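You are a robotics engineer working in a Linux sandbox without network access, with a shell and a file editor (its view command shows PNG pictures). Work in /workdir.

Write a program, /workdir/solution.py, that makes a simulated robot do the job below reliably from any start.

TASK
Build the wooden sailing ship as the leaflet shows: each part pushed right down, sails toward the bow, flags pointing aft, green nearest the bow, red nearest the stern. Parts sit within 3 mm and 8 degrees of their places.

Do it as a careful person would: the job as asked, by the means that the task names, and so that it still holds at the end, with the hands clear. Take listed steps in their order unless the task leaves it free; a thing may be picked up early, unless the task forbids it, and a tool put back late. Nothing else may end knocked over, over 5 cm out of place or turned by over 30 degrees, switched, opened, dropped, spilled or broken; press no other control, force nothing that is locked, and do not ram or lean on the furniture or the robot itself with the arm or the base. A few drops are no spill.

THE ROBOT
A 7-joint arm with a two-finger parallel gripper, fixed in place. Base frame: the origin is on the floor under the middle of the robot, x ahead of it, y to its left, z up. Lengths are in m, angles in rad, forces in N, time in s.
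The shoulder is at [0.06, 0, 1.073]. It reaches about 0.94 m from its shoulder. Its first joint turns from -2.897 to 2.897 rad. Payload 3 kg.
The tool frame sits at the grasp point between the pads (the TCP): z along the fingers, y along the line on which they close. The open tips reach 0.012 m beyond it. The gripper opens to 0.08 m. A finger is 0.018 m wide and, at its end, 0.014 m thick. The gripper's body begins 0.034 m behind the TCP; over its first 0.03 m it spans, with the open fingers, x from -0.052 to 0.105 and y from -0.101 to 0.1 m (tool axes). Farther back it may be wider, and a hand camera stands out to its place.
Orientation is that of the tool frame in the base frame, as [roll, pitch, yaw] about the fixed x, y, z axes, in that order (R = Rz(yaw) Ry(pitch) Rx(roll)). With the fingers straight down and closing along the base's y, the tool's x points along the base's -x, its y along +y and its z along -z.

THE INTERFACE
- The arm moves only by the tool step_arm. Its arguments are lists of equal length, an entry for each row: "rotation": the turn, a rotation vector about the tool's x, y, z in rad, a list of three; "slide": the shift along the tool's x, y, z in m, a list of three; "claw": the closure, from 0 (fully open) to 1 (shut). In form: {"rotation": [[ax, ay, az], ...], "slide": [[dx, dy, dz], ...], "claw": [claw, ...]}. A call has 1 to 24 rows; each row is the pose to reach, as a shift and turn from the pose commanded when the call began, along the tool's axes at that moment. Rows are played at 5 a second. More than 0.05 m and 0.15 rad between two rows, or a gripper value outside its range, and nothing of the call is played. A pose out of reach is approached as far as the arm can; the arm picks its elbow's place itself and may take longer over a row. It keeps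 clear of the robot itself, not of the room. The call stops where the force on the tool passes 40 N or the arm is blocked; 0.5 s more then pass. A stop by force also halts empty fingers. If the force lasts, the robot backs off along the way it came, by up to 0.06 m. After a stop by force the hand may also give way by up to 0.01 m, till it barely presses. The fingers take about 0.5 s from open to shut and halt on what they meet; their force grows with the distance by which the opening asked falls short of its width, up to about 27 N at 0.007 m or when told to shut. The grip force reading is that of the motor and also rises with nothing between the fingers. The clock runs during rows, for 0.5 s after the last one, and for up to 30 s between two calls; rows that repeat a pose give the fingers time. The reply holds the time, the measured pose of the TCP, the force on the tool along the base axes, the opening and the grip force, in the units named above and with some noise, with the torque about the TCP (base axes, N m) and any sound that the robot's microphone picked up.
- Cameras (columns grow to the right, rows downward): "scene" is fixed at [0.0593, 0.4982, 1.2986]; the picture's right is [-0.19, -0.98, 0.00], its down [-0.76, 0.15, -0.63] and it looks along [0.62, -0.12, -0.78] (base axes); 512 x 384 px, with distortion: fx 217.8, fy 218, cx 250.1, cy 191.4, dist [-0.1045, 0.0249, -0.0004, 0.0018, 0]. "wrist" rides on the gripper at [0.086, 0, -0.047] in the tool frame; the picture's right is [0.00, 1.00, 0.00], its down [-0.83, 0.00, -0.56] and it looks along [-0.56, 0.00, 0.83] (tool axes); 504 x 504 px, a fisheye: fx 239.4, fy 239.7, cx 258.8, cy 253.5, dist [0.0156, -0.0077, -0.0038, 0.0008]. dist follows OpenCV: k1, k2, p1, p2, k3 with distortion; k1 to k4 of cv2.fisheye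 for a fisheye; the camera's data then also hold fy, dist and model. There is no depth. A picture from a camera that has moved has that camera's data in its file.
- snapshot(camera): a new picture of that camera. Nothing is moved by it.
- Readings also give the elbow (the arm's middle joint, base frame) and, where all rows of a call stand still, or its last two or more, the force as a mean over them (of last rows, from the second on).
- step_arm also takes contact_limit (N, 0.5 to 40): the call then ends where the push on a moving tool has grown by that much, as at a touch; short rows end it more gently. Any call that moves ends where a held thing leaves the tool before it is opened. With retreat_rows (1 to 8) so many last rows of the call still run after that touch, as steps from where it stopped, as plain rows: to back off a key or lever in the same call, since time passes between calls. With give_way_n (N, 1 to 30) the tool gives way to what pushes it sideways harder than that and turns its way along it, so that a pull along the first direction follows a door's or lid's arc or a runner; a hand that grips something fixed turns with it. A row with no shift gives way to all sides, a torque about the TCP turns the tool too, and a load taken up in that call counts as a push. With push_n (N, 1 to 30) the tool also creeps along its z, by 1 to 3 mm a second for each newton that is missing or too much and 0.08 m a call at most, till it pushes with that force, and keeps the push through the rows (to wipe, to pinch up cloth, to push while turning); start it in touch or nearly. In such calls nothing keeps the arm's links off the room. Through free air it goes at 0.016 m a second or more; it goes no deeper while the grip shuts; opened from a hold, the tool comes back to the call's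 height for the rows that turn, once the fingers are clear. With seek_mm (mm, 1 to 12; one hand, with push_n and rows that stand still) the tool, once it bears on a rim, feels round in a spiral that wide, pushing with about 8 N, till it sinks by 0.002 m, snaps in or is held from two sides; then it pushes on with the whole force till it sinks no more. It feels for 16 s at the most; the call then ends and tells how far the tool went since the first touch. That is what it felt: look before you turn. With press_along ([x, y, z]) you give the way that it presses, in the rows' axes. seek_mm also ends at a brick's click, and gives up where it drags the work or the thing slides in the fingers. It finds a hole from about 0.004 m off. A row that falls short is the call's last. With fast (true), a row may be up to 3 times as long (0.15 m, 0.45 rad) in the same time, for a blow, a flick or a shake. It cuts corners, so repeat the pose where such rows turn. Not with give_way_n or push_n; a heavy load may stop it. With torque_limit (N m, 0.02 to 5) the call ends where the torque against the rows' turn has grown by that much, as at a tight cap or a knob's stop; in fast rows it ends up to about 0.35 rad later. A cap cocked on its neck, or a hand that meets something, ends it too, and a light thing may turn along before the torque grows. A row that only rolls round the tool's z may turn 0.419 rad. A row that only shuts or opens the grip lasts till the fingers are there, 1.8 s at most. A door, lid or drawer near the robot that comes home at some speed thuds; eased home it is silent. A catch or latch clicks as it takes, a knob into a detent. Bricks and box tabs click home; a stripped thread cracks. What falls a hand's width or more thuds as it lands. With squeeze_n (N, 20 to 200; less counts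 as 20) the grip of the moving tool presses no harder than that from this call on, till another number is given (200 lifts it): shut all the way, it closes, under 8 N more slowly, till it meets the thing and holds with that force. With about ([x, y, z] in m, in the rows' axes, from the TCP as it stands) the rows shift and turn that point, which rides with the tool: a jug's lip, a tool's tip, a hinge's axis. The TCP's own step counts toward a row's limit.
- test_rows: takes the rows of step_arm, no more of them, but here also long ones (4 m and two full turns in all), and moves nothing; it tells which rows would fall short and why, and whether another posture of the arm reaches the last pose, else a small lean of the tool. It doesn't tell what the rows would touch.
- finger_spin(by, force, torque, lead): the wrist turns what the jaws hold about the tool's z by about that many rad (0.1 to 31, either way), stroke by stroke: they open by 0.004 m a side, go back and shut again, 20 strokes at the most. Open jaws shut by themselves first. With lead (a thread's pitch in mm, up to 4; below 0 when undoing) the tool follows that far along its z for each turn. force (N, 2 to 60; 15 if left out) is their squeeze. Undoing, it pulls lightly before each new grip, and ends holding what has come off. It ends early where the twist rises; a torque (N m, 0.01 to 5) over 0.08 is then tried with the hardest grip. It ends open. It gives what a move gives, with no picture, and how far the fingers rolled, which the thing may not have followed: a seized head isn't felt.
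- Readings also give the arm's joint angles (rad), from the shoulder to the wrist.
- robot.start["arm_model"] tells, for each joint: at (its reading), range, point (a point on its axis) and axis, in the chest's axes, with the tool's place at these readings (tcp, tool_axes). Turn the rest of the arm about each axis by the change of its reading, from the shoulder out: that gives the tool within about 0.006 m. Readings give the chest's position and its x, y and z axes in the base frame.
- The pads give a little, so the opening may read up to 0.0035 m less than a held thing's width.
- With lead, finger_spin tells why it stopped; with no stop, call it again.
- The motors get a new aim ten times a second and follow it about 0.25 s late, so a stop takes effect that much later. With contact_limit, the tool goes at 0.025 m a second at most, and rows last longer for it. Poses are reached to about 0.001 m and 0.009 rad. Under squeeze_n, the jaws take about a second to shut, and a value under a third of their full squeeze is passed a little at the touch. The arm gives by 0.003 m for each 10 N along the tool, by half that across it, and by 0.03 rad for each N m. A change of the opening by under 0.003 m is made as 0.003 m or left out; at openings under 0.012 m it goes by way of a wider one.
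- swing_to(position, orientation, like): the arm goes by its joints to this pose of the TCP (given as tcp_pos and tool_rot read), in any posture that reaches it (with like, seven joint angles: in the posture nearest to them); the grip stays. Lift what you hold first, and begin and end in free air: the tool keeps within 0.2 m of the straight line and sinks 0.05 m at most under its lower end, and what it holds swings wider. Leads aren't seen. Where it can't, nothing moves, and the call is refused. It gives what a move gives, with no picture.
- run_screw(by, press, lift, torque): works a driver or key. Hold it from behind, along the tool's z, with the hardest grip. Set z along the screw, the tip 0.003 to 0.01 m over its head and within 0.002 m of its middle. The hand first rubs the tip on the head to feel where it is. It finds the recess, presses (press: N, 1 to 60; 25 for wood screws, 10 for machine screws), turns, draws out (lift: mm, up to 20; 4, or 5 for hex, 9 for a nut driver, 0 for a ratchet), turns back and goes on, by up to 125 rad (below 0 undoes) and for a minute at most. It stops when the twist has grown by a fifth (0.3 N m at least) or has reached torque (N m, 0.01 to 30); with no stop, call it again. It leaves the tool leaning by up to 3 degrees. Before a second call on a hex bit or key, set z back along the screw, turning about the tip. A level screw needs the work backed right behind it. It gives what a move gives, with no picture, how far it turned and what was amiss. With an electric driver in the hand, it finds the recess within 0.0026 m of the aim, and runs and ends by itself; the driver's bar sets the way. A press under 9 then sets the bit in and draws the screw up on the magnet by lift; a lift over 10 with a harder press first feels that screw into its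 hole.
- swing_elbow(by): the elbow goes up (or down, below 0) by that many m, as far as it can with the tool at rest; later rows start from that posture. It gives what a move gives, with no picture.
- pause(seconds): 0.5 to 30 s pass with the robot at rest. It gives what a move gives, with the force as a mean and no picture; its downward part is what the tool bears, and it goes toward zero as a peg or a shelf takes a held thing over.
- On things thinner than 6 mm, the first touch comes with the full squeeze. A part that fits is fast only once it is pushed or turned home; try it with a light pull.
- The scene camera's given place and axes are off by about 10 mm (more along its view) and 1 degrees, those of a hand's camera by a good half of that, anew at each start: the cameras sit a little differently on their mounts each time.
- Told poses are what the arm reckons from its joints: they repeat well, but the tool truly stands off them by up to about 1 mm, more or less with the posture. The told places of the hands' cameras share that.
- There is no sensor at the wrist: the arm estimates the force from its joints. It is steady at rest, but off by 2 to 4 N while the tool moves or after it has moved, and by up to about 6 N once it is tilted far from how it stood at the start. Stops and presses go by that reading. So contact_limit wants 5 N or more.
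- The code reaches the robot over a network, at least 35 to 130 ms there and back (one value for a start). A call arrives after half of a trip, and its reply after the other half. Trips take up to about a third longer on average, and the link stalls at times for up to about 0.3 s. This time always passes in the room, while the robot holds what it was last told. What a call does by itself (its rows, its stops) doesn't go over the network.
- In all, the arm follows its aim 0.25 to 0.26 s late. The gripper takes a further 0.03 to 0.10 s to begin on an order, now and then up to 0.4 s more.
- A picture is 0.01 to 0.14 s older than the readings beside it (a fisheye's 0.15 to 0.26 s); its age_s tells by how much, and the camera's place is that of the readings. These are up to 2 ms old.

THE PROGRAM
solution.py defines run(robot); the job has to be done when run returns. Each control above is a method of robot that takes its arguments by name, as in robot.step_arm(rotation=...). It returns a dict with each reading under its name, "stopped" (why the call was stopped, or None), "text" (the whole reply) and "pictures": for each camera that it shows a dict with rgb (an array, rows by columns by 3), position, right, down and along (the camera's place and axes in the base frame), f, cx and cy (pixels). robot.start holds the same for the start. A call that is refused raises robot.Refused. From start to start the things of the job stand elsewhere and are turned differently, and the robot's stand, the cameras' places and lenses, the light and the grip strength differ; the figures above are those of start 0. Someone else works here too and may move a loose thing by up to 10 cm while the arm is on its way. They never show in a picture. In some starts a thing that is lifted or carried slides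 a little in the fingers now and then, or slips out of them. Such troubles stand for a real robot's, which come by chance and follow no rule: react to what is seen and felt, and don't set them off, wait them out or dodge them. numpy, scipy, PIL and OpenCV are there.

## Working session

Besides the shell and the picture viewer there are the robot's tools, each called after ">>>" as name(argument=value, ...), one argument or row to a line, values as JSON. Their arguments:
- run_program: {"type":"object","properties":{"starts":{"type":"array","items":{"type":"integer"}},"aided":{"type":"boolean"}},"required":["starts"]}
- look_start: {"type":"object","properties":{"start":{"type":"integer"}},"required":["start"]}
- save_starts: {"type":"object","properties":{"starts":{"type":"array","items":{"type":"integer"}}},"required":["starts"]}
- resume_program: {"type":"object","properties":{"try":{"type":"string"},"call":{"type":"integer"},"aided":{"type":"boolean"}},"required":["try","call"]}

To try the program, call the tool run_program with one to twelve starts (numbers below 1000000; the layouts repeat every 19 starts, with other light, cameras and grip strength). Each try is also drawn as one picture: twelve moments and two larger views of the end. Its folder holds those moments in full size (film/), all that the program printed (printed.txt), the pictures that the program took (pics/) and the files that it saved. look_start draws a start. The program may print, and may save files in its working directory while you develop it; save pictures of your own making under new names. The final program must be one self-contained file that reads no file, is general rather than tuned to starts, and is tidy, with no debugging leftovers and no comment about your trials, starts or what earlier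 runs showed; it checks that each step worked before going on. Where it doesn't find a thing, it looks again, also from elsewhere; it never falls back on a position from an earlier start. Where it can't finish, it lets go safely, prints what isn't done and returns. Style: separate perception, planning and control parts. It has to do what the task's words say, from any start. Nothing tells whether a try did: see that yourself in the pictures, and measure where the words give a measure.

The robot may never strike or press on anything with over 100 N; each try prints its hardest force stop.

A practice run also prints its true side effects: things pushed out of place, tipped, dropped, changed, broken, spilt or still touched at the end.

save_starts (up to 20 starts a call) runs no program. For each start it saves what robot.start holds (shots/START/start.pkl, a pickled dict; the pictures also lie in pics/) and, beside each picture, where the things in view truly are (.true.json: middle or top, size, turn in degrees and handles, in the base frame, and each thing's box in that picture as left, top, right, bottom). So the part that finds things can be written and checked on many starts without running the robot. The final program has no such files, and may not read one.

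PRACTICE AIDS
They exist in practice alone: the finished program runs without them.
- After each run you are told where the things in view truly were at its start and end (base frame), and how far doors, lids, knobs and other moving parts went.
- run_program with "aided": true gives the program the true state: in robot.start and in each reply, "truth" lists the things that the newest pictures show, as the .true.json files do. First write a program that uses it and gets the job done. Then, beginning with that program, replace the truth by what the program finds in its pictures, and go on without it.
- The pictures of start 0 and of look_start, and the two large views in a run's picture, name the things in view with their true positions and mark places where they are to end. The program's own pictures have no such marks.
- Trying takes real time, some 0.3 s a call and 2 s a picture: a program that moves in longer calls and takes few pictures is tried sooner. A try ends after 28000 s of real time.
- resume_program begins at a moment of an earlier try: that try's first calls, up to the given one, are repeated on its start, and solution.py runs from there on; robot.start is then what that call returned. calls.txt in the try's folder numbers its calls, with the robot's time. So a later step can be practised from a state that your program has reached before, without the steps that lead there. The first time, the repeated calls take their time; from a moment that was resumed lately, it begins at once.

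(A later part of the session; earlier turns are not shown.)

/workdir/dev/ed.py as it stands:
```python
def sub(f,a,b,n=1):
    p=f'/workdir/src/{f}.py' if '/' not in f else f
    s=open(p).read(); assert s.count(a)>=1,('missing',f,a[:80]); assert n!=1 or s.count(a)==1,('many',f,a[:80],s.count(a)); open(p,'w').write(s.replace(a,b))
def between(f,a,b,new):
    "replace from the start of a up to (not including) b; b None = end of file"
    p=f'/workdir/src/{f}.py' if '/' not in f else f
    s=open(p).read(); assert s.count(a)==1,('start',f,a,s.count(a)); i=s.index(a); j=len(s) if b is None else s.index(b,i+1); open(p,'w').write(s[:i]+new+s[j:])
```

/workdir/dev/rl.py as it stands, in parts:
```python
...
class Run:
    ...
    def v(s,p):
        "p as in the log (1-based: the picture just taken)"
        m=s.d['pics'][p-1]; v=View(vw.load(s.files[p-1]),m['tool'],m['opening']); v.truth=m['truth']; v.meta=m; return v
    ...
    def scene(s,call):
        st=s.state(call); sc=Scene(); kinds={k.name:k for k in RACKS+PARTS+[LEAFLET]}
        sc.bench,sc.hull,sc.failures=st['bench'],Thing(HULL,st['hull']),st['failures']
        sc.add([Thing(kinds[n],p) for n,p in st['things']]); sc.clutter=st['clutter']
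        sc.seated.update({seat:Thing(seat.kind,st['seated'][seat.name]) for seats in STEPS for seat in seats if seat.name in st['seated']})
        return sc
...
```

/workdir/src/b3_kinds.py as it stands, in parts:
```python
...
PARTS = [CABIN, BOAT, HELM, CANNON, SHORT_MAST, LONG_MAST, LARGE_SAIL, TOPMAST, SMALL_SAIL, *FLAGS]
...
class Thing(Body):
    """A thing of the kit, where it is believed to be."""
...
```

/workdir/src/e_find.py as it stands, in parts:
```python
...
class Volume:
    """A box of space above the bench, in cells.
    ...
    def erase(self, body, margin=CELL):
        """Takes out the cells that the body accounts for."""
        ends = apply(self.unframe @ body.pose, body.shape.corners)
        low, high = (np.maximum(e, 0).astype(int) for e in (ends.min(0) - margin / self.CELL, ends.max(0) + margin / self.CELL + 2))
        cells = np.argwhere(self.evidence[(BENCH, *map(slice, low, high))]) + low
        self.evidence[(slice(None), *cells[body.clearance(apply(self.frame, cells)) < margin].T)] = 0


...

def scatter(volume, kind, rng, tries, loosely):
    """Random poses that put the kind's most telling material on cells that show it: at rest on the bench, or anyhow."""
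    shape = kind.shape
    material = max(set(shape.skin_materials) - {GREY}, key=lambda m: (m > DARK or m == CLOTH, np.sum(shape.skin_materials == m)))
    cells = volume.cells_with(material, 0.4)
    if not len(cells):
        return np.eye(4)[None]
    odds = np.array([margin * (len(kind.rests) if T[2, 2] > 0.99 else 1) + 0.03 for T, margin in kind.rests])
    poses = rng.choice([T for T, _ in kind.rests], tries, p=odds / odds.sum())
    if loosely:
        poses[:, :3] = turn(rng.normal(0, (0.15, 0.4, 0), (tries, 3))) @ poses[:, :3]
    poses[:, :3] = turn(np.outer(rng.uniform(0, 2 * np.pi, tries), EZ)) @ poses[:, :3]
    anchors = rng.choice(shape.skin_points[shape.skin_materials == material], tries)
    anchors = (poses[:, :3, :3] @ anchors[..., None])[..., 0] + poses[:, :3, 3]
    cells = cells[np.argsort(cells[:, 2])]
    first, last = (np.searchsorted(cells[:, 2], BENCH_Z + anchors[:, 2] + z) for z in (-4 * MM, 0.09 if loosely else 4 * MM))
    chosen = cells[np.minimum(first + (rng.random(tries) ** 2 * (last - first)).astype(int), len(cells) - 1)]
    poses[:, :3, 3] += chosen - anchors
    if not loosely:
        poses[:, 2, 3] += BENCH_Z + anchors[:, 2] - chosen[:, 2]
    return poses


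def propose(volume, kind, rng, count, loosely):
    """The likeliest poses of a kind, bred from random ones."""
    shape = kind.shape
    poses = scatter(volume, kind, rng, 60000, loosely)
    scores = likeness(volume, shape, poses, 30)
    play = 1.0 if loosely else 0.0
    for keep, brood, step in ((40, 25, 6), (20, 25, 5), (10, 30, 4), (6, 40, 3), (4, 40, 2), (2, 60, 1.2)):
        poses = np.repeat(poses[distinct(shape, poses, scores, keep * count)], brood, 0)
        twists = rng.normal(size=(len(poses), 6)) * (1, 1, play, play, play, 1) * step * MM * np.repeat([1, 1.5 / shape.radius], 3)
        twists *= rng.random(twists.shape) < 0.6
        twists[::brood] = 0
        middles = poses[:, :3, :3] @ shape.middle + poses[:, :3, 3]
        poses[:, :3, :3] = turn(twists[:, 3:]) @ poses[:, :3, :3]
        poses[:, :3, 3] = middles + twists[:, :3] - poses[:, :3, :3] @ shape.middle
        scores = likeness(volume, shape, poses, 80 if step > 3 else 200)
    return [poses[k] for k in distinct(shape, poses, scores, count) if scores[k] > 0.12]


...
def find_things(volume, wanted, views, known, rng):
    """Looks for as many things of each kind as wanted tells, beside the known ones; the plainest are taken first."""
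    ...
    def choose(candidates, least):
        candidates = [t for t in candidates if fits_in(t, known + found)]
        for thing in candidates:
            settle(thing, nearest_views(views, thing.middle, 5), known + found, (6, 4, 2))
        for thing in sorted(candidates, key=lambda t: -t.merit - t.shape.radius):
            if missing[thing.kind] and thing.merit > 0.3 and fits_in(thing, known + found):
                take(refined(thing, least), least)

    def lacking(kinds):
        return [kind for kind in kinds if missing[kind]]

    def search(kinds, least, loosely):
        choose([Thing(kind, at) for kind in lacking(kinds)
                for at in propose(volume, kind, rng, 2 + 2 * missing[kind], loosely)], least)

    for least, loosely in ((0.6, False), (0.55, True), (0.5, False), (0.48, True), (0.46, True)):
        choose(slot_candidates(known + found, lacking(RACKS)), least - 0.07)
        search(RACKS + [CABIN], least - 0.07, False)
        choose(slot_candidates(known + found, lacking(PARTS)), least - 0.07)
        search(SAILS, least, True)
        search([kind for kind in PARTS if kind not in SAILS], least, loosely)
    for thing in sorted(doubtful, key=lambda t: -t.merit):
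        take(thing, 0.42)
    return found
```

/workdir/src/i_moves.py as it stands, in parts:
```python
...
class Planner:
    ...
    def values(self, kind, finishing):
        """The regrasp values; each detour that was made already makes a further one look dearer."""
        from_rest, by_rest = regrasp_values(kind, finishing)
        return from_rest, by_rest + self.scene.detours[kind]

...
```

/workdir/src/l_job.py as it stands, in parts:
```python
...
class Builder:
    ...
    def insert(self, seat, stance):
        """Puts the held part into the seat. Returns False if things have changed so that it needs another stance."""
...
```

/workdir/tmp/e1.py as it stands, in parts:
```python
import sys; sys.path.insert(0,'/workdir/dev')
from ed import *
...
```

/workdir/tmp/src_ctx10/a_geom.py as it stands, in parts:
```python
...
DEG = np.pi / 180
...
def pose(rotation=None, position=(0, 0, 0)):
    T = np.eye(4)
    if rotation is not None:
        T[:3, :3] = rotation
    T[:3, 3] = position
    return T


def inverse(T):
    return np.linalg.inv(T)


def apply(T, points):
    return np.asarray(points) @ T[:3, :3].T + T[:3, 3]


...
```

View /workdir/tmp/a.png

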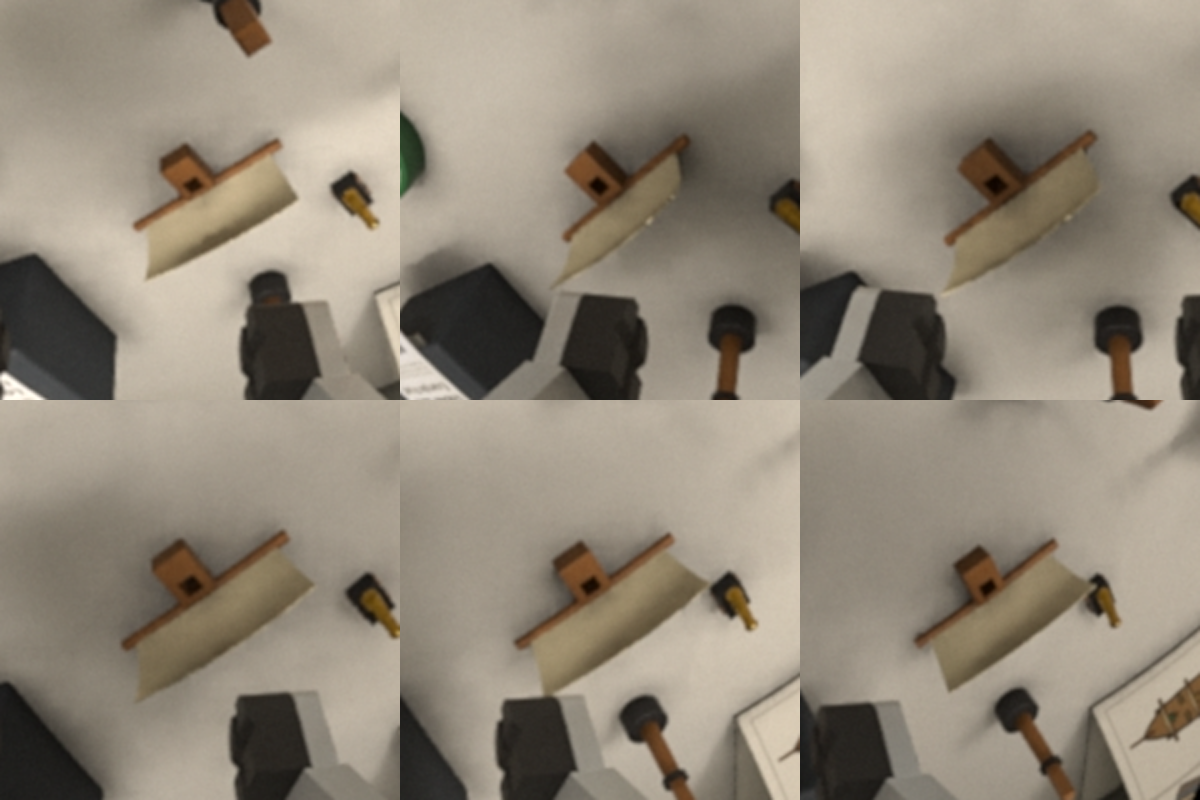

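```bash
cd /workdir && cat > tmp/e2.py <<'E'
import sys; sys.path.insert(0,'/workdir/dev')
from ed import *
sub('e_find','''def scatter(volume, kind, rng, tries, loosely):
    """Random poses that put the kind's most telling material on cells that show it: at rest on the bench, or anyhow."""''',
'''def scatter(volume, kind, rests, rng, tries, loosely):
    """Random poses that put the kind's most telling material on cells that show it: in these rests, or loosely so."""''')
sub('e_find','''    odds = np.array([margin * (len(kind.rests) if T[2, 2] > 0.99 else 1) + 0.03 for T, margin in kind.rests])
    poses = rng.choice([T for T, _ in kind.rests], tries, p=odds / odds.sum())
''','''    odds = np.array([margin * (len(rests) if T[2, 2] > 0.99 else 1) + 0.03 for T, margin in rests])
    poses = rng.choice([T for T, _ in rests], tries, p=odds / odds.sum())
''')
sub('e_find','''def propose(volume, kind, rng, count, loosely):
    """The likeliest poses of a kind, bred from random ones."""
    shape = kind.shape
    poses = scatter(volume, kind, rng, 60000, loosely)
''','''def propose(volume, kind, rests, rng, count, loosely):
    """The likeliest poses of a kind, bred from random ones."""
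    shape = kind.shape
    poses = scatter(volume, kind, rests, rng, 60000 if len(rests) == len(kind.rests) else 15000, loosely)
''')
sub('e_find','''                for at in propose(volume, kind, rng, 2 + 2 * missing[kind], loosely)], least)
''','''                for at in propose(volume, kind, kind.rests, rng, 2 + 2 * missing[kind], loosely)], least)
''')
sub('e_find','''    for thing in sorted(doubtful, key''','''    choose([Thing(kind, at) for kind in lacking(PARTS) for rest in sorted(kind.rests, key=lambda rest: -rest[1])[:8]
            for at in propose(volume, kind, [rest], rng, 2 + missing[kind], False)], 0.46)
    for thing in sorted(doubtful, key''')
E
python tmp/e2.py; cat > tmp/r5.py <<'E'
import sys; sys.path.insert(0,'/workdir/dev')
from rl import *
for k in PARTS: print(k.name,[(round(T[2,2],2),round(m/DEG)) for T,m in k.rests])
r=Run(25,150)
sc=r.scene(168)
views=[r.v(p) for p in range(68,74)]
centre=np.array([.7615,.242,.7467])
m=apply(inverse(sc.bench),centre)[:2]
for seed in range(4):
    vol=Volume(sc.bench,(*np.maximum(m-.18,(-9,-.066)),0),(*(m+.18),.15),views,sc.ship)
    for t in sc.things: vol.erase(t)
    rng=np.random.default_rng(seed); t0=time.time()
    F=find_things(vol,sc.lacking(),views,sc.things,rng)
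    print([(t.kind.name,(t.middle*1e3).round(),round(t.pose[2,2],2),round(t.merit,2)) for t in F],time.time()-t0)
E
OMP_NUM_THREADS=1 python tmp/r5.py
```

```text
cabin [(np.float64(0.07), 27), (np.float64(0.07), 26), (np.float64(0.07), 26), (np.float64(0.07), 27), (np.float64(1.0), 59), (np.float64(-0.98), 26)]
lifeboat [(np.float64(0.29), 40), (np.float64(1.0), 33), (np.float64(0.29), 40), (np.float64(-1.0), 57)]
helm [(np.float64(0.17), 23), (np.float64(0.17), 23), (np.float64(0.0), 9), (np.float64(-0.27), 20), (np.float64(0.0), 9), (np.float64(0.0), 9), (np.float64(-0.27), 20), (np.float64(0.0), 9), (np.float64(1.0), 28), (np.float64(-1.0), 2)]
cannon [(np.float64(0.55), 12), (np.float64(-0.53), 18), (np.float64(0.36), 1), (np.float64(-0.04), 16), (np.float64(-0.53), 18), (np.float64(-0.59), 21), (np.float64(0.36), 1), (np.float64(-0.59), 21), (np.float64(1.0), 40), (np.float64(0.0), 14), (np.float64(0.0), 14)]
short mast [(np.float64(0.0), 15), (np.float64(0.0), 15), (np.float64(0.0), 15), (np.float64(0.0), 15), (np.float64(0.0), 15), (np.float64(0.0), 15), (np.float64(0.0), 15), (np.float64(0.0), 15), (np.float64(0.0), 15), (np.float64(0.0), 15), (np.float64(0.0), 15), (np.float64(0.0), 15), (np.float64(1.0), 3), (np.float64(-1.0), 3)]
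long mast [(np.float64(0.0), 15), (np.float64(0.0), 15), (np.float64(0.0), 15), (np.float64(0.0), 15), (np.float64(0.0), 15), (np.float64(0.0), 15), (np.float64(0.0), 15), (np.float64(0.0), 15), (np.float64(0.0), 15), (np.float64(0.0), 15), (np.float64(0.0), 15), (np.float64(0.0), 15), (np.float64(-1.0), 2), (np.float64(1.0), 2)]
large sail [(np.float64(0.0), 2), (np.float64(0.0), 2), (np.float64(-1.0), 21), (np.float64(-1.0), 21), (np.float64(0.63), 33), (np.float64(0.0), 7), (np.float64(-0.88), 10), (np.float64(-0.32), 22)]
topmast [(np.float64(-0.12), 9), (np.float64(-0.12), 9), (np.float64(-0.13), 11), (np.float64(-0.12), 9), (np.float64(-0.13), 11), (np.float64(-0.12), 9), (np.float64(-0.14), 1), (np.float64(-0.14), 1), (np.float64(-0.12), 9), (np.float64(-0.13), 11), (np.float64(-0.12), 9), (np.float64(-0.15), 4), (np.float64(-0.13), 11), (np.float64(-0.13), 11), (np.float64(-0.13), 11), (np.float64(-0.12), 9), (np.float64(-0.13), 11), (np.float64(-0.14), 1), (np.float64(-0.14), 1), (np.float64(-0.12), 9), (np.float64(-0.13), 11), (np.float64(-0.15), 4), (np.float64(1.0), 24), (np.float64(-1.0), 3)]
small sail [(np.float64(0.0), 8), (np.float64(0.18), 1), (np.float64(0.0), 8), (np.float64(0.18), 1), (np.float64(0.06), 1), (np.float64(0.06), 1), (np.float64(0.73), 35), (np.float64(0.0), 12), (np.float64(-1.0), 33), (np.float64(-0.38), 6)]
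green flag [(np.float64(-0.27), 4), (np.float64(-0.27), 4), (np.float64(-0.95), 3), (np.float64(-0.27), 7), (np.float64(1.0), 19), (np.float64(0.0), 12), (np.float64(0.0), 9), (np.float64(0.59), 24), (np.float64(0.0), 12)]
yellow flag [(np.float64(-0.27), 4), (np.float64(-0.27), 4), (np.float64(-0.95), 3), (np.float64(-0.27), 7), (np.float64(1.0), 19), (np.float64(0.0), 12), (np.float64(0.0), 9), (np.float64(0.59), 24), (np.float64(0.0), 12)]
red flag [(np.float64(-0.27), 4), (np.float64(-0.27), 4), (np.float64(-0.95), 3), (np.float64(-0.27), 7), (np.float64(1.0), 19), (np.float64(0.0), 12), (np.float64(0.0), 9), (np.float64(0.59), 24), (np.float64(0.0), 12)]
[('small sail', array([780., 280., 761.]), np.float64(-1.0), np.float64(0.72))] 15.029017448425293
[('small sail', array([780., 280., 761.]), np.float64(-1.0), np.float64(0.73))] 16.3406765460968
[('small sail', array([780., 280., 761.]), np.float64(-1.0), np.float64(0.72))] 16.347795486450195
[('small sail', array([780., 280., 761.]), np.float64(-1.0), np.float64(0.73))] 15.152769088745117
```

```bash
cd /workdir && cat > tmp/e3.py <<'E'
import sys; sys.path.insert(0,'/workdir/dev')
from ed import *
sub('e_find','''    choose([Thing(kind, at) for kind in lacking(PARTS) for rest in sorted(kind.rests, key=lambda rest: -rest[1])[:8]
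            for at in propose(volume, kind, [rest], rng, 2 + missing[kind], False)], 0.46)
''','''    choose([Thing(kind, at) for kind in lacking(PARTS) for rests in by_tilt(kind.rests)
            for at in propose(volume, kind, rests, rng, 2 + missing[kind], False)], 0.46)
''')
sub('e_find','''def scatter(''','''def by_tilt(rests):
    """The rests in groups that are tilted alike."""
    groups = collections.defaultdict(list)
    for T, margin in rests:
        groups[round(T[2, 2], 1)].append((T, margin))
    return groups.values()


def scatter(''')
E
python tmp/e3.py; OMP_NUM_THREADS=1 python tmp/r5.py | tail -4; LIMIT=75 python dev/build.py
```

```text
[('small sail', array([780., 280., 761.]), np.float64(-1.0), np.float64(0.72))] 12.721116542816162
[('small sail', array([780., 280., 761.]), np.float64(-1.0), np.float64(0.73))] 14.45669960975647
[('small sail', array([780., 280., 761.]), np.float64(-1.0), np.float64(0.72))] 14.746255159378052
[('small sail', array([780., 280., 761.]), np.float64(-1.0), np.float64(0.73))] 12.869051456451416
2948 lines
```

>>> run_program(
  starts=[171,176,177,179,181,182,184,185,189],
  aided=true,
)

```text
start 171: the program ran to its end; ended at 1285 s after 956 calls; force stops 0; side effects: none; picture: runs/027_start171/film.png
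truly, at the start (base frame, m): ship hull middle [0.642, 0.427, 0.791], turned -41.0 degrees; ship cabin middle [0.364, 0.34, 0.759], turned 2.0 degrees; ship helm middle [0.425, 0.28, 0.759], turned -10.0 degrees; lifeboat middle [0.599, 0.156, 0.748], turned 35.0 degrees; model cannon middle [0.268, 0.394, 0.751], turned 77.0 degrees; model cannon middle [0.716, -0.062, 0.751], turned 5.0 degrees; short mast middle [0.446, 0.719, 0.803], turned -63.0 degrees; large sail middle [0.235, 0.64, 0.784], turned -35.0 degrees; topmast middle [0.475, 0.234, 0.783], turned -21.0 degrees; small sail middle [0.587, 0.169, 0.756], turned 80.0 degrees; red flag middle [0.614, 0.308, 0.758], turned -151.0 degrees; long mast middle [0.424, 0.764, 0.813], turned -63.0 degrees; large sail middle [0.28, 0.609, 0.784], turned -35.0 degrees; topmast middle [0.796, 0.197, 0.783], turned 24.0 degrees; small sail middle [0.716, 0.06, 0.779], turned -45.0 degrees; yellow flag middle [0.428, 0.418, 0.758], turned 174.0 degrees
truly, at the end (base frame, m): ship hull middle [0.642, 0.427, 0.791], turned -41.0 degrees; ship cabin middle [0.506, 0.544, 0.829], turned -41.0 degrees; ship helm middle [0.515, 0.536, 0.859], turned -40.0 degrees; lifeboat middle [0.587, 0.474, 0.818], turned 139.0 degrees; model cannon middle [0.644, 0.388, 0.821], turned -41.0 degrees; short mast middle [0.551, 0.505, 0.851], turned -130.0 degrees; large sail middle [0.702, 0.376, 0.866], turned -41.0 degrees; topmast middle [0.551, 0.505, 0.936], turned 140.0 degrees; small sail middle [0.554, 0.503, 0.946], turned -40.0 degrees; red flag middle [0.544, 0.511, 0.986], turned -40.0 degrees; long mast middle [0.623, 0.443, 0.861], turned 49.0 degrees; large sail middle [0.554, 0.503, 0.866], turned -40.0 degrees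; topmast middle [0.699, 0.378, 0.936], turned -131.0 degrees; small sail middle [0.626, 0.441, 0.966], turned -41.0 degrees; yellow flag middle [0.616, 0.449, 1.006], turned -41.0 degrees; short mast middle [0.699, 0.378, 0.851], turned -41.0 degrees
The ship is built.

start 176: the program ran to its end; ended at 1288 s after 970 calls; force stops 1, the hardest at 40 N; side effects: none; picture: runs/027_start176/film.png
truly, at the start (base frame, m): ship hull middle [0.38, 0.467, 0.791], turned -45.0 degrees; ship cabin middle [0.166, 0.419, 0.759], turned 42.0 degrees; ship helm middle [0.41, 0.608, 0.759], turned 75.0 degrees; lifeboat middle [0.486, 0.513, 0.748], turned -88.0 degrees; model cannon middle [0.34, 0.319, 0.751], turned -178.0 degrees; model cannon middle [0.597, 0.323, 0.751], turned -34.0 degrees; short mast middle [0.186, 0.784, 0.803], turned -33.0 degrees; large sail middle [0.014, 0.688, 0.784], turned -38.0 degrees; topmast middle [0.471, 0.046, 0.783], turned -131.0 degrees; small sail middle [0.328, 0.249, 0.748], turned -135.0 degrees; red flag middle [0.239, 0.354, 0.758], turned -153.0 degrees; long mast middle [0.144, 0.811, 0.813], turned -33.0 degrees; large sail middle [0.058, 0.654, 0.784], turned -38.0 degrees; topmast middle [0.549, 0.423, 0.783], turned 44.0 degrees; small sail middle [0.479, 0.184, 0.779], turned -57.0 degrees; yellow flag middle [0.231, 0.447, 0.758], turned 170.0 degrees
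truly, at the end (base frame, m): ship hull middle [0.381, 0.466, 0.791], turned -45.0 degrees; ship cabin middle [0.254, 0.592, 0.829], turned -45.0 degrees; ship helm middle [0.263, 0.584, 0.859], turned -47.0 degrees; lifeboat middle [0.33, 0.517, 0.818], turned -45.0 degrees; model cannon middle [0.38, 0.427, 0.821], turned -45.0 degrees; model cannon middle [0.42, 0.467, 0.821], turned 135.0 degrees; large sail middle [0.299, 0.548, 0.866], turned -45.0 degrees; topmast middle [0.435, 0.413, 0.936], turned 45.0 degrees; small sail middle [0.366, 0.481, 0.966], turned -46.0 degrees; red flag middle [0.29, 0.557, 0.986], turned -45.0 degrees; long mast middle [0.364, 0.484, 0.861], turned 45.0 degrees; large sail middle [0.437, 0.41, 0.866], turned -45.0 degrees; topmast middle [0.296, 0.55, 0.936], turned 135.0 degrees; small sail middle [0.438, 0.411, 0.946], turned -44.0 degrees; yellow flag middle [0.357, 0.49, 1.006], turned -45.0 degrees; short mast middle [0.435, 0.413, 0.851], turned 135.0 degrees
The ship is built.

start 177: the program ran to its end; ended at 1288 s after 963 calls; force stops 0; side effects: none; picture: runs/027_start177/film.png
truly, at the start (base frame, m): ship hull middle [0.675, 0.172, 0.791], turned -89.0 degrees; ship cabin middle [0.551, 0.216, 0.759], turned 78.0 degrees; ship helm middle [0.511, 0.099, 0.759], turned 174.0 degrees; lifeboat middle [0.577, 0.519, 0.748], turned -37.0 degrees; model cannon middle [0.597, 0.034, 0.751], turned 5.0 degrees; model cannon middle [0.778, -0.014, 0.751], turned -59.0 degrees; short mast middle [0.815, 0.472, 0.803], turned -59.0 degrees; large sail middle [0.672, 0.565, 0.784], turned -107.0 degrees; topmast middle [0.498, -0.06, 0.783], turned -96.0 degrees; small sail middle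 [0.647, -0.117, 0.779], turned -128.0 degrees; red flag middle [0.575, -0.026, 0.758], turned 166.0 degrees; long mast middle [0.79, 0.515, 0.813], turned -59.0 degrees; large sail middle [0.656, 0.512, 0.784], turned -107.0 degrees; topmast middle [0.782, -0.079, 0.783], turned 155.0 degrees; small sail middle [0.613, -0.161, 0.779], turned -128.0 degrees; yellow flag middle [0.471, 0.147, 0.758], turned 113.0 degrees
truly, at the end (base frame, m): ship hull middle [0.674, 0.172, 0.791], turned -89.0 degrees; ship cabin middle [0.672, 0.351, 0.829], turned -89.0 degrees; ship helm middle [0.672, 0.339, 0.859], turned 91.0 degrees; lifeboat middle [0.674, 0.244, 0.818], turned 91.0 degrees; model cannon middle [0.703, 0.145, 0.821], turned 91.0 degrees; model cannon middle [0.646, 0.145, 0.821], turned -89.0 degrees; short mast middle [0.675, 0.096, 0.851], turned 1.0 degrees; large sail middle [0.676, 0.093, 0.866], turned -89.0 degrees; topmast middle [0.673, 0.291, 0.936], turned -89.0 degrees; small sail middle [0.674, 0.288, 0.946], turned -90.0 degrees; red flag middle [0.674, 0.301, 0.986], turned -89.0 degrees; long mast middle [0.674, 0.196, 0.861], turned 91.0 degrees; large sail middle [0.674, 0.193, 0.886], turned -89.0 degrees; topmast middle [0.676, 0.096, 0.936], turned 91.0 degrees; small sail middle [0.676, 0.092, 0.946], turned -89.0 degrees; yellow flag middle [0.674, 0.206, 1.006], turned -89.0 degrees
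The ship is built.

start 179: the program ran to its end; ended at 1262 s after 960 calls; force stops 0; side effects: none; picture: runs/027_start179/film.png
truly, at the start (base frame, m): ship hull middle [0.401, 0.473, 0.791], turned -44.0 degrees; ship cabin middle [0.123, 0.453, 0.759], turned 6.0 degrees; ship helm middle [0.315, 0.415, 0.759], turned 164.0 degrees; lifeboat middle [0.214, 0.341, 0.748], turned 113.0 degrees; model cannon middle [0.515, 0.243, 0.751], turned -12.0 degrees; short mast middle [0.161, 0.699, 0.803], turned -43.0 degrees; large sail middle [-0.039, 0.605, 0.784], turned -40.0 degrees; topmast middle [0.689, 0.36, 0.783], turned -105.0 degrees; small sail middle [0.369, 0.215, 0.748], turned 78.0 degrees; red flag middle [0.36, 0.361, 0.758], turned -67.0 degrees; long mast middle [0.124, 0.733, 0.813], turned -43.0 degrees; large sail middle [0.004, 0.57, 0.784], turned -40.0 degrees; topmast middle [0.634, 0.329, 0.783], turned -13.0 degrees; small sail middle [0.476, 0.152, 0.779], turned -45.0 degrees; yellow flag middle [0.231, 0.503, 0.758], turned -61.0 degrees; short mast middle [0.198, 0.665, 0.803], turned -43.0 degrees
truly, at the end (base frame, m): ship hull middle [0.4, 0.473, 0.791], turned -45.0 degrees; ship cabin middle [0.274, 0.598, 0.829], turned -45.0 degrees; ship helm middle [0.282, 0.59, 0.859], turned -45.0 degrees; lifeboat middle [0.349, 0.524, 0.818], turned 135.0 degrees; model cannon middle [0.44, 0.473, 0.821], turned 135.0 degrees; model cannon middle [0.4, 0.434, 0.821], turned -45.0 degrees; short mast middle [0.315, 0.556, 0.851], turned -44.0 degrees; large sail middle [0.385, 0.487, 0.886], turned -44.0 degrees; topmast middle [0.383, 0.49, 0.956], turned -45.0 degrees; small sail middle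 [0.318, 0.554, 0.946], turned -44.0 degrees; red flag middle [0.308, 0.564, 0.986], turned -44.0 degrees; long mast middle [0.383, 0.49, 0.861], turned 45.0 degrees; large sail middle [0.318, 0.554, 0.866], turned -44.0 degrees; topmast middle [0.454, 0.42, 0.936], turned 136.0 degrees; small sail middle [0.385, 0.487, 0.966], turned -44.0 degrees; yellow flag middle [0.376, 0.497, 1.006], turned -45.0 degrees
The ship is built.

start 181: the program ran to its end; ended at 2429 s after 1320 calls; force stops 0; side effects: none; picture: runs/027_start181/film.png
truly, at the start (base frame, m): ship hull middle [0.498, 0.492, 0.791], turned -45.0 degrees; ship cabin middle [0.316, 0.52, 0.759], turned 48.0 degrees; ship helm middle [0.524, 0.276, 0.759], turned 51.0 degrees; lifeboat middle [0.392, 0.313, 0.748], turned 53.0 degrees; model cannon middle [0.548, 0.6, 0.751], turned -178.0 degrees; model cannon middle [0.745, 0.451, 0.751], turned -91.0 degrees; short mast middle [0.429, 0.727, 0.803], turned -50.0 degrees; large sail middle [0.193, 0.655, 0.75], turned 6.0 degrees; topmast middle [0.604, 0.041, 0.783], turned 11.0 degrees; small sail middle [0.459, 0.202, 0.748], turned 61.0 degrees; red flag middle [0.405, 0.41, 0.758], turned -160.0 degrees; long mast middle [0.397, 0.766, 0.813], turned -50.0 degrees; large sail middle [0.132, 0.573, 0.785], turned -56.0 degrees; topmast middle [0.793, 0.388, 0.783], turned 132.0 degrees; small sail middle [0.607, 0.27, 0.748], turned 60.0 degrees; yellow flag middle [0.276, 0.464, 0.758], turned 152.0 degrees
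truly, at the end (base frame, m): ship hull middle [0.499, 0.492, 0.791], turned -45.0 degrees; ship cabin middle [0.372, 0.618, 0.829], turned -45.0 degrees; ship helm middle [0.381, 0.609, 0.859], turned -44.0 degrees; lifeboat middle [0.447, 0.543, 0.818], turned 136.0 degrees; model cannon middle [0.538, 0.493, 0.821], turned 135.0 degrees; model cannon middle [0.499, 0.453, 0.821], turned -45.0 degrees; short mast middle [0.414, 0.576, 0.851], turned -135.0 degrees; large sail middle [0.417, 0.573, 0.866], turned -45.0 degrees; topmast middle [0.482, 0.509, 0.956], turned -135.0 degrees; small sail middle [0.208, 0.65, 0.748], turned -151.0 degrees; red flag middle [0.405, 0.41, 0.758], turned -160.0 degrees; long mast middle [0.482, 0.509, 0.861], turned -135.0 degrees; large sail middle [0.555, 0.436, 0.866], turned -44.0 degrees; topmast middle [0.502, 0.345, 0.75], turned -90.0 degrees; small sail middle [0.737, 0.267, 0.748], turned 89.0 degrees; yellow flag middle [0.276, 0.464, 0.758], turned 152.0 degrees
Stopped, as a part could not be found or taken.
Not fitted: topmast at the stern, small sail at the bow, small sail in the middle, small sail at the stern, green flag, yellow flag, red flag

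start 182: the program ran to its end; ended at 1498 s after 1040 calls; force stops 0; side effects: none; picture: runs/027_start182/film.png
truly, at the start (base frame, m): ship hull middle [0.547, 0.452, 0.791], turned 134.0 degrees; ship cabin middle [0.284, 0.449, 0.759], turned -112.0 degrees; ship helm middle [0.428, 0.237, 0.759], turned 51.0 degrees; lifeboat middle [0.45, 0.361, 0.748], turned 149.0 degrees; model cannon middle [0.433, 0.178, 0.751], turned -52.0 degrees; short mast middle [0.245, 0.713, 0.803], turned -76.0 degrees; large sail middle [0.088, 0.643, 0.784], turned -49.0 degrees; topmast middle [0.735, 0.18, 0.783], turned -162.0 degrees; small sail middle [0.533, 0.214, 0.748], turned 108.0 degrees; red flag middle [0.512, 0.333, 0.758], turned -40.0 degrees; long mast middle [0.232, 0.761, 0.813], turned -76.0 degrees; large sail middle [0.124, 0.602, 0.784], turned -49.0 degrees; topmast middle [0.481, 0.088, 0.783], turned 125.0 degrees; small sail middle [0.633, 0.096, 0.779], turned -46.0 degrees; yellow flag middle [0.227, 0.384, 0.758], turned 93.0 degrees; short mast middle [0.257, 0.664, 0.803], turned -76.0 degrees
truly, at the end (base frame, m): ship hull middle [0.546, 0.452, 0.791], turned 134.0 degrees; ship cabin middle [0.67, 0.323, 0.829], turned 134.0 degrees; lifeboat middle [0.597, 0.399, 0.818], turned 134.0 degrees; model cannon middle [0.547, 0.491, 0.821], turned 134.0 degrees; model cannon middle [0.507, 0.452, 0.821], turned -46.0 degrees; short mast middle [0.629, 0.365, 0.851], turned 134.0 degrees; large sail middle [0.491, 0.509, 0.866], turned 134.0 degrees; topmast middle [0.63, 0.365, 0.936], turned -136.0 degrees; small sail middle [0.561, 0.437, 0.966], turned 134.0 degrees; red flag middle [0.637, 0.358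, 0.986], turned 134.0 degrees; large sail middle [0.561, 0.437, 0.886], turned 134.0 degrees; topmast middle [0.564, 0.434, 0.956], turned -46.0 degrees; small sail middle [0.492, 0.509, 0.946], turned 135.0 degrees; yellow flag middle [0.571, 0.427, 1.006], turned 134.0 degrees; short mast middle [0.494, 0.506, 0.851], turned -136.0 degrees; large sail middle [0.627, 0.368, 0.866], turned 134.0 degrees
The ship is built.

start 184: the program ran to its end; ended at 1261 s after 989 calls; force stops 0; side effects: none; picture: runs/027_start184/film.png
truly, at the start (base frame, m): ship hull middle [0.515, 0.455, 0.791], turned 134.0 degrees; ship cabin middle [0.198, 0.437, 0.759], turned 92.0 degrees; ship helm middle [0.382, 0.17, 0.759], turned -39.0 degrees; lifeboat middle [0.187, 0.338, 0.748], turned 124.0 degrees; model cannon middle [0.421, 0.098, 0.751], turned -84.0 degrees; model cannon middle [0.313, 0.357, 0.751], turned -68.0 degrees; short mast middle [0.181, 0.671, 0.803], turned -56.0 degrees; large sail middle [0.053, 0.619, 0.784], turned -41.0 degrees; topmast middle [0.616, 0.224, 0.783], turned -50.0 degrees; small sail middle [0.487, 0.198, 0.748], turned 63.0 degrees; red flag middle [0.375, 0.347, 0.758], turned -90.0 degrees; long mast middle [0.153, 0.712, 0.813], turned -56.0 degrees; large sail middle [0.095, 0.583, 0.784], turned -41.0 degrees; topmast middle [0.519, 0.313, 0.783], turned 106.0 degrees; small sail middle [0.545, 0.105, 0.779], turned -44.0 degrees; yellow flag middle [0.249, 0.36, 0.758], turned -161.0 degrees
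truly, at the end (base frame, m): ship hull middle [0.515, 0.455, 0.791], turned 134.0 degrees; ship cabin middle [0.639, 0.327, 0.829], turned 134.0 degrees; ship helm middle [0.63, 0.335, 0.859], turned -46.0 degrees; lifeboat middle [0.565, 0.403, 0.818], turned 134.0 degrees; model cannon middle [0.476, 0.455, 0.821], turned -46.0 degrees; model cannon middle [0.516, 0.494, 0.821], turned 134.0 degrees; short mast middle [0.598, 0.369, 0.851], turned 44.0 degrees; large sail middle [0.46, 0.512, 0.866], turned 134.0 degrees; topmast middle [0.598, 0.369, 0.936], turned -46.0 degrees; small sail middle [0.596, 0.372, 0.946], turned 134.0 degrees; red flag middle [0.605, 0.363, 0.986], turned 134.0 degrees; long mast middle [0.532, 0.438, 0.861], turned 45.0 degrees; large sail middle [0.53, 0.44, 0.886], turned 135.0 degrees; topmast middle [0.532, 0.438, 0.956], turned 135.0 degrees; small sail middle [0.46, 0.512, 0.946], turned 134.0 degrees; yellow flag middle [0.539, 0.431, 1.006], turned 134.0 degrees
The ship is built.

start 185: the program ran to its end; ended at 1540 s after 1031 calls; force stops 0; side effects: none; picture: runs/027_start185/film.png
truly, at the start (base frame, m): ship hull middle [0.534, 0.527, 0.791], turned -45.0 degrees; ship cabin middle [0.276, 0.559, 0.759], turned -45.0 degrees; ship helm middle [0.566, 0.616, 0.759], turned 163.0 degrees; lifeboat middle [0.521, 0.288, 0.748], turned -148.0 degrees; model cannon middle [0.341, 0.695, 0.751], turned -143.0 degrees; model cannon middle [0.325, 0.445, 0.751], turned 163.0 degrees; short mast middle [0.407, 0.798, 0.803], turned -33.0 degrees; large sail middle [0.214, 0.769, 0.747], turned 33.0 degrees; topmast middle [0.802, 0.225, 0.783], turned 6.0 degrees; small sail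 middle [0.562, 0.233, 0.754], turned 160.0 degrees; red flag middle [0.502, 0.403, 0.758], turned -39.0 degrees; long mast middle [0.365, 0.826, 0.813], turned -33.0 degrees; large sail middle [0.172, 0.643, 0.784], turned -43.0 degrees; topmast middle [0.712, 0.268, 0.783], turned 21.0 degrees; small sail middle [0.632, 0.165, 0.779], turned -43.0 degrees; yellow flag middle [0.362, 0.544, 0.758], turned -75.0 degrees
truly, at the end (base frame, m): ship hull middle [0.534, 0.527, 0.791], turned -45.0 degrees; ship cabin middle [0.408, 0.653, 0.829], turned -45.0 degrees; ship helm middle [0.416, 0.645, 0.859], turned -46.0 degrees; lifeboat middle [0.482, 0.578, 0.818], turned -45.0 degrees; model cannon middle [0.573, 0.527, 0.821], turned 135.0 degrees; model cannon middle [0.533, 0.488, 0.821], turned -46.0 degrees; large sail middle [0.452, 0.609, 0.866], turned -45.0 degrees; topmast middle [0.587, 0.473, 0.936], turned -135.0 degrees; small sail middle [0.452, 0.609, 0.946], turned -46.0 degrees; red flag middle [0.442, 0.618, 0.986], turned -45.0 degrees; long mast middle [0.516, 0.544, 0.861], turned 45.0 degrees; large sail middle [0.519, 0.542, 0.886], turned -45.0 degrees; topmast middle [0.516, 0.544, 0.956], turned 135.0 degrees; small sail middle [0.519, 0.542, 0.966], turned -45.0 degrees; yellow flag middle [0.51, 0.551, 1.006], turned -45.0 degrees; short mast middle [0.587, 0.473, 0.851], turned 45.0 degrees
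The ship is built.

start 189: the program ran to its end; ended at 1382 s after 979 calls; force stops 0; side effects: none; picture: runs/027_start189/film.png
truly, at the start (base frame, m): ship hull middle [0.459, 0.535, 0.791], turned -50.0 degrees; ship cabin middle [0.227, 0.57, 0.759], turned 8.0 degrees; ship helm middle [0.16, 0.518, 0.759], turned -141.0 degrees; lifeboat middle [0.351, 0.364, 0.748], turned 50.0 degrees; model cannon middle [0.405, 0.248, 0.751], turned 82.0 degrees; model cannon middle [0.447, 0.369, 0.751], turned -123.0 degrees; short mast middle [0.226, 0.779, 0.803], turned -55.0 degrees; large sail middle [0.027, 0.712, 0.754], turned 139.0 degrees; topmast middle [0.791, 0.341, 0.783], turned -144.0 degrees; small sail middle [0.49, 0.272, 0.748], turned 87.0 degrees; red flag middle [0.427, 0.429, 0.758], turned 161.0 degrees; long mast middle [0.198, 0.82, 0.813], turned -55.0 degrees; large sail middle [0.1, 0.654, 0.784], turned -57.0 degrees; topmast middle [0.677, 0.317, 0.783], turned 61.0 degrees; small sail middle [0.595, 0.201, 0.779], turned -43.0 degrees; yellow flag middle [0.35, 0.496, 0.758], turned -47.0 degrees
truly, at the end (base frame, m): ship hull middle [0.458, 0.535, 0.791], turned -50.0 degrees; ship cabin middle [0.343, 0.672, 0.829], turned -50.0 degrees; ship helm middle [0.351, 0.663, 0.859], turned 130.0 degrees; lifeboat middle [0.412, 0.591, 0.818], turned -50.0 degrees; model cannon middle [0.454, 0.496, 0.821], turned -50.0 degrees; short mast middle [0.381, 0.627, 0.851], turned -140.0 degrees; large sail middle [0.384, 0.624, 0.866], turned -49.0 degrees; topmast middle [0.442, 0.553, 0.956], turned -50.0 degrees; small sail middle [0.384, 0.624, 0.946], turned -50.0 degrees; red flag middle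 [0.375, 0.634, 0.986], turned -51.0 degrees; long mast middle [0.442, 0.554, 0.861], turned -140.0 degrees; large sail middle [0.509, 0.474, 0.866], turned -50.0 degrees; topmast middle [0.507, 0.477, 0.936], turned 40.0 degrees; small sail middle [0.509, 0.474, 0.946], turned -50.0 degrees; yellow flag middle [0.436, 0.561, 1.006], turned -51.0 degrees; short mast middle [0.507, 0.477, 0.851], turned 40.0 degrees
The ship is built.
```

```bash
cd /workdir; grep -E "MOVE|laid|found|TROUBLE|tipped|miss|TOUCH|rolling|STOP|BLOCKED|UNSEAT|SLID|SAYS" runs/027_start181/log.txt | cut -c1-170
```

```text
  83 c65 p32 found 23 lacking []
  83 c65 p32 MOVE cabin@316,521 -> cabin direct 0.4 w58 tilt 9
 132 c79 p37 STOP stopped in row 6: the held thing left the tool; the commanded pose is now the measured one [313.8 518.0 789.2|-160.4 -71.1 -12.8]
 132 c79 p37 TROUBLE the part slipped out of the fingers
 149 c93 p43 found ['cabin@314,522'] lacking []
 149 c93 p43 MOVE cabin@314,522 -> cabin direct 1.0 w58 tilt 9
 197 c129 p54 MOVE lifeboat@392,314 -> lifeboat direct 0.2 w23 tilt 0
 262 c169 p68 MOVE helm@524,276 -> helm direct 1.0 w16 tilt 9
 326 c223 p81 MOVE cannon@744,453 -> cannon to starboard  6.4 w24 tilt 15
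 402 c252 p90   laid cannon@472,283 0.66 [0.6 -1.8 -0.1|0.0 0.0 4.0] T(-1 -1 0) y-0 t0/0
 402 c252 p90 MOVE cannon@472,283 -> cannon to starboard direct 0.6 w16 tilt 0
 442 c288 p101 MOVE cannon@548,602 -> cannon to port  7.9 w29 tilt 0
 495 c316 p110   laid cannon@470,281 0.66 [1.1 -1.0 -0.4|0.0 -0.0 -1.8] T(0 -0 1) y-0 t0/0
 495 c316 p110 MOVE cannon@470,281 -> cannon to port direct 0.6 w16 tilt 0
 540 c359 p122 MOVE short mast@460,690 -> short mast at the bow direct 0.7 w8 tilt 9
 584 c394 p133 MOVE long mast@395,766 -> long mast in the middle direct 0.6 w8 tilt 18
 624 c429 p144 MOVE short mast@428,728 -> short mast at the stern direct 0.7 w8 tilt 9
 630 c433 p146 MOVE short mast@428,728 -> short mast at the stern direct 0.3 w8 tilt 9
 649 c448 p152   SLID 0.49 0.91 [-1.2 0.0 8.6|-0.0 -0.3 -0.0] T(-1 -1 0) y-90 t0/0
 674 c468 p157 MOVE large sail@131,574 -> large sail at the bow direct 1.3 w18 tilt 7
 731 c518 p170 MOVE large sail a-37 r0@210,502 -> large sail in the middle direct 5.5 w18 tilt 7
 779 c555 p181 MOVE large sail a-57 r5@191,656 -> large sail at the stern  7.2 w18 tilt 16
 822 c582 p190   laid large sail a-50 r0@262,706 0.62 [1.2 0.7 -0.4|-0.7 -0.0 -0.6] T(2 -1 -0) y0 t51/51
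 822 c582 p190 MOVE large sail a-50 r0@262,706 -> large sail at the stern direct 2.7 w18 tilt 33
 864 c617 p201 MOVE topmast@604,41 -> topmast at the bow direct 0.2 w8 tilt 0
 884 c631 p206 STOP stopped in row 6: the held thing left the tool; the commanded pose is now the measured one [603.8 42.0 838.8|-139.0 113.8 0.4]
 884 c631 p206 TROUBLE the part slipped out of the fingers
 898 c643 p212 found ['topmast@603,42'] lacking []
 898 c643 p212 MOVE topmast@760,284 -> topmast at the bow direct 0.2 w8 tilt 0
 957 c693 p225 MOVE topmast@603,42 -> topmast in the middle direct 0.2 w8 tilt 0
1016 c744 p238 MOVE topmast@792,390 -> topmast at the stern direct 0.6 w8 tilt 9
1034 c758 p243 STOP stopped in row 4: the held thing left the tool; the commanded pose is now the measured one [789.4 386.6 858.5|-167.5 -56.2 -13.0]
1034 c758 p243 TROUBLE the part slipped out of the fingers
1049 c771 p249 found ['topmast a98 r0@737,342'] lacking []
1049 c771 p249 MOVE topmast a98 r0@737,342 -> topmast at the stern  26.4 w23 tilt 15
1129 c799 p258   laid topmast a98 r0@509,268 0.72 [0.5 1.0 -2.6|0.2 0.0 0.0] T(-0 -1 -0) y-2 t98/99
1129 c799 p258 MOVE topmast a98 r0@509,268 -> topmast at the stern  25.1 w24 tilt 0
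1194 c818 p265 STOP stopped in row 3: the held thing left the tool; the commanded pose is now the measured one [317.2 385.2 775.2|90.4 -155.6 -0.4]
1194 c818 p265 TROUBLE the part slipped out of the fingers
1206 c830 p271 found ['topmast a-98 r0@329,406'] lacking []
1206 c830 p271 MOVE topmast a-98 r0@329,406 -> topmast at the stern  18.6 w24 tilt 0
1240 c834 p273 MOVE topmast a-98 r0@329,407 -> topmast at the stern  18.6 w24 tilt 0
1267 c838 p275 MOVE topmast a-98 r0@329,407 -> topmast at the stern  18.6 w24 tilt 0
1308 c853 p281   SLID 0.11 0.73 [0.4 0.1 5.8|-0.0 11.1 -0.0] T(2 11 -1) y-175 t88/87
1332 c865 p284   laid topmast a-98 r0@197,708 0.83 [0.6 2.3 -2.7|-3.6 -1.2 0.5] T(1 -1 -0) y180 t98/99
1332 c865 p284 MOVE topmast a-98 r0@197,708 -> topmast at the stern  19.6 w24 tilt 0
1400 c892 p293   laid topmast a-97 r11@335,446 0.77 [1.0 -2.4 9.3|2.4 0.2 -11.6] T(-0 -1 0) y124 t98/97
1400 c892 p293 MOVE topmast a-97 r0@335,446 -> topmast at the stern  22.9 w24 tilt 15
1434 c897 p295 MOVE topmast a-98 r0@335,446 -> topmast at the stern  23.4 w24 tilt 15
1501 c916 p302   SLID 0.41 0.76 [0.7 -0.1 -0.4|-0.0 1.0 -0.0] T(3 1 2) y-176 t101/98
1518 c926 p304   laid topmast a-98 r0@454,301 0.68 [-0.5 -0.8 -5.1|-0.8 0.1 0.1] T(-1 -1 -1) y179 t98/98
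1518 c926 p304 MOVE topmast a-98 r0@454,301 -> topmast at the stern  21.6 w24 tilt 0
1583 c954 p313   laid topmast a-98 r0@488,285 0.77 [-1.4 1.4 -4.6|1.3 0.2 -0.2] T(0 -1 0) y172 t98/98
1583 c954 p313 MOVE topmast a-98 r0@488,285 -> topmast at the stern  22.9 w24 tilt 0
1654 c982 p322   laid topmast a-98 r0@486,284 0.73 [-0.1 0.4 -3.2|0.7 -0.0 -0.1] T(-0 -1 -1) y-176 t98/99
1654 c982 p322 MOVE topmast a-98 r0@486,284 -> topmast at the stern  23.7 w24 tilt 0
1724 c1011 p331   laid topmast a-102 r55@343,444 0.57 [1.7 3.4 7.6|-2.1 -0.7 -56.0] T(0 -1 -1) y97 t98/97
1724 c1011 p331 MOVE topmast a-179 r82@343,444 -> topmast at the stern  33.9 w24 tilt 15
1793 c1030 p338   SLID 0.41 0.78 [0.1 0.2 0.0|0.0 0.0 0.1] T(2 1 -0) y75 t96/97
1809 c1040 p340   laid topmast a156 r81@452,300 0.73 [0.4 -0.5 -2.8|-0.0 -0.3 -3.5] T(0 -1 0) y87 t98/98
1809 c1040 p340 MOVE topmast a-180 r82@452,300 -> topmast at the stern  26.2 w8 tilt 15
1884 c1070 p349   laid topmast@503,277 0.00 [-0.0 -0.0 -0.0|0.0 -0.0 0.0] T?
1898 c1082 p355 found ['topmast a98 r0@502,346'] lacking []
1939 c1092 p360 found ['topmast a98 r0@502,346'] lacking []
1939 c1092 p360 MOVE small sail a-43 r0@459,201 -> None  4.4 w18 tilt 2
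2006 c1121 p369   laid small sail a-43 r0@209,651 0.67 [0.4 -0.2 0.5|-0.2 -0.0 -0.2] T(-1 -1 1) y-1 t43/43
2023 c1134 p375 found [] lacking ['topmast']
2023 c1134 p375 MOVE small sail a-43 r0@607,269 -> None  6.5 w18 tilt 11
2087 c1161 p384   laid small sail a-43 r0@736,267 0.67 [-0.2 -0.4 0.9|-0.4 -0.0 -0.5] T(1 0 1) y-0 t43/43
2100 c1173 p390 found [] lacking ['topmast']
2100 c1173 p390 found [] lacking ['topmast']
2141 c1183 p395 found ['topmast a98 r0@502,346'] lacking []
2214 c1225 p416 found [] lacking ['topmast']
2285 c1267 p437 found [] lacking ['topmast']
2326 c1277 p442 found ['topmast a98 r0@502,346'] lacking []
2397 c1319 p463 found [] lacking ['topmast']
```

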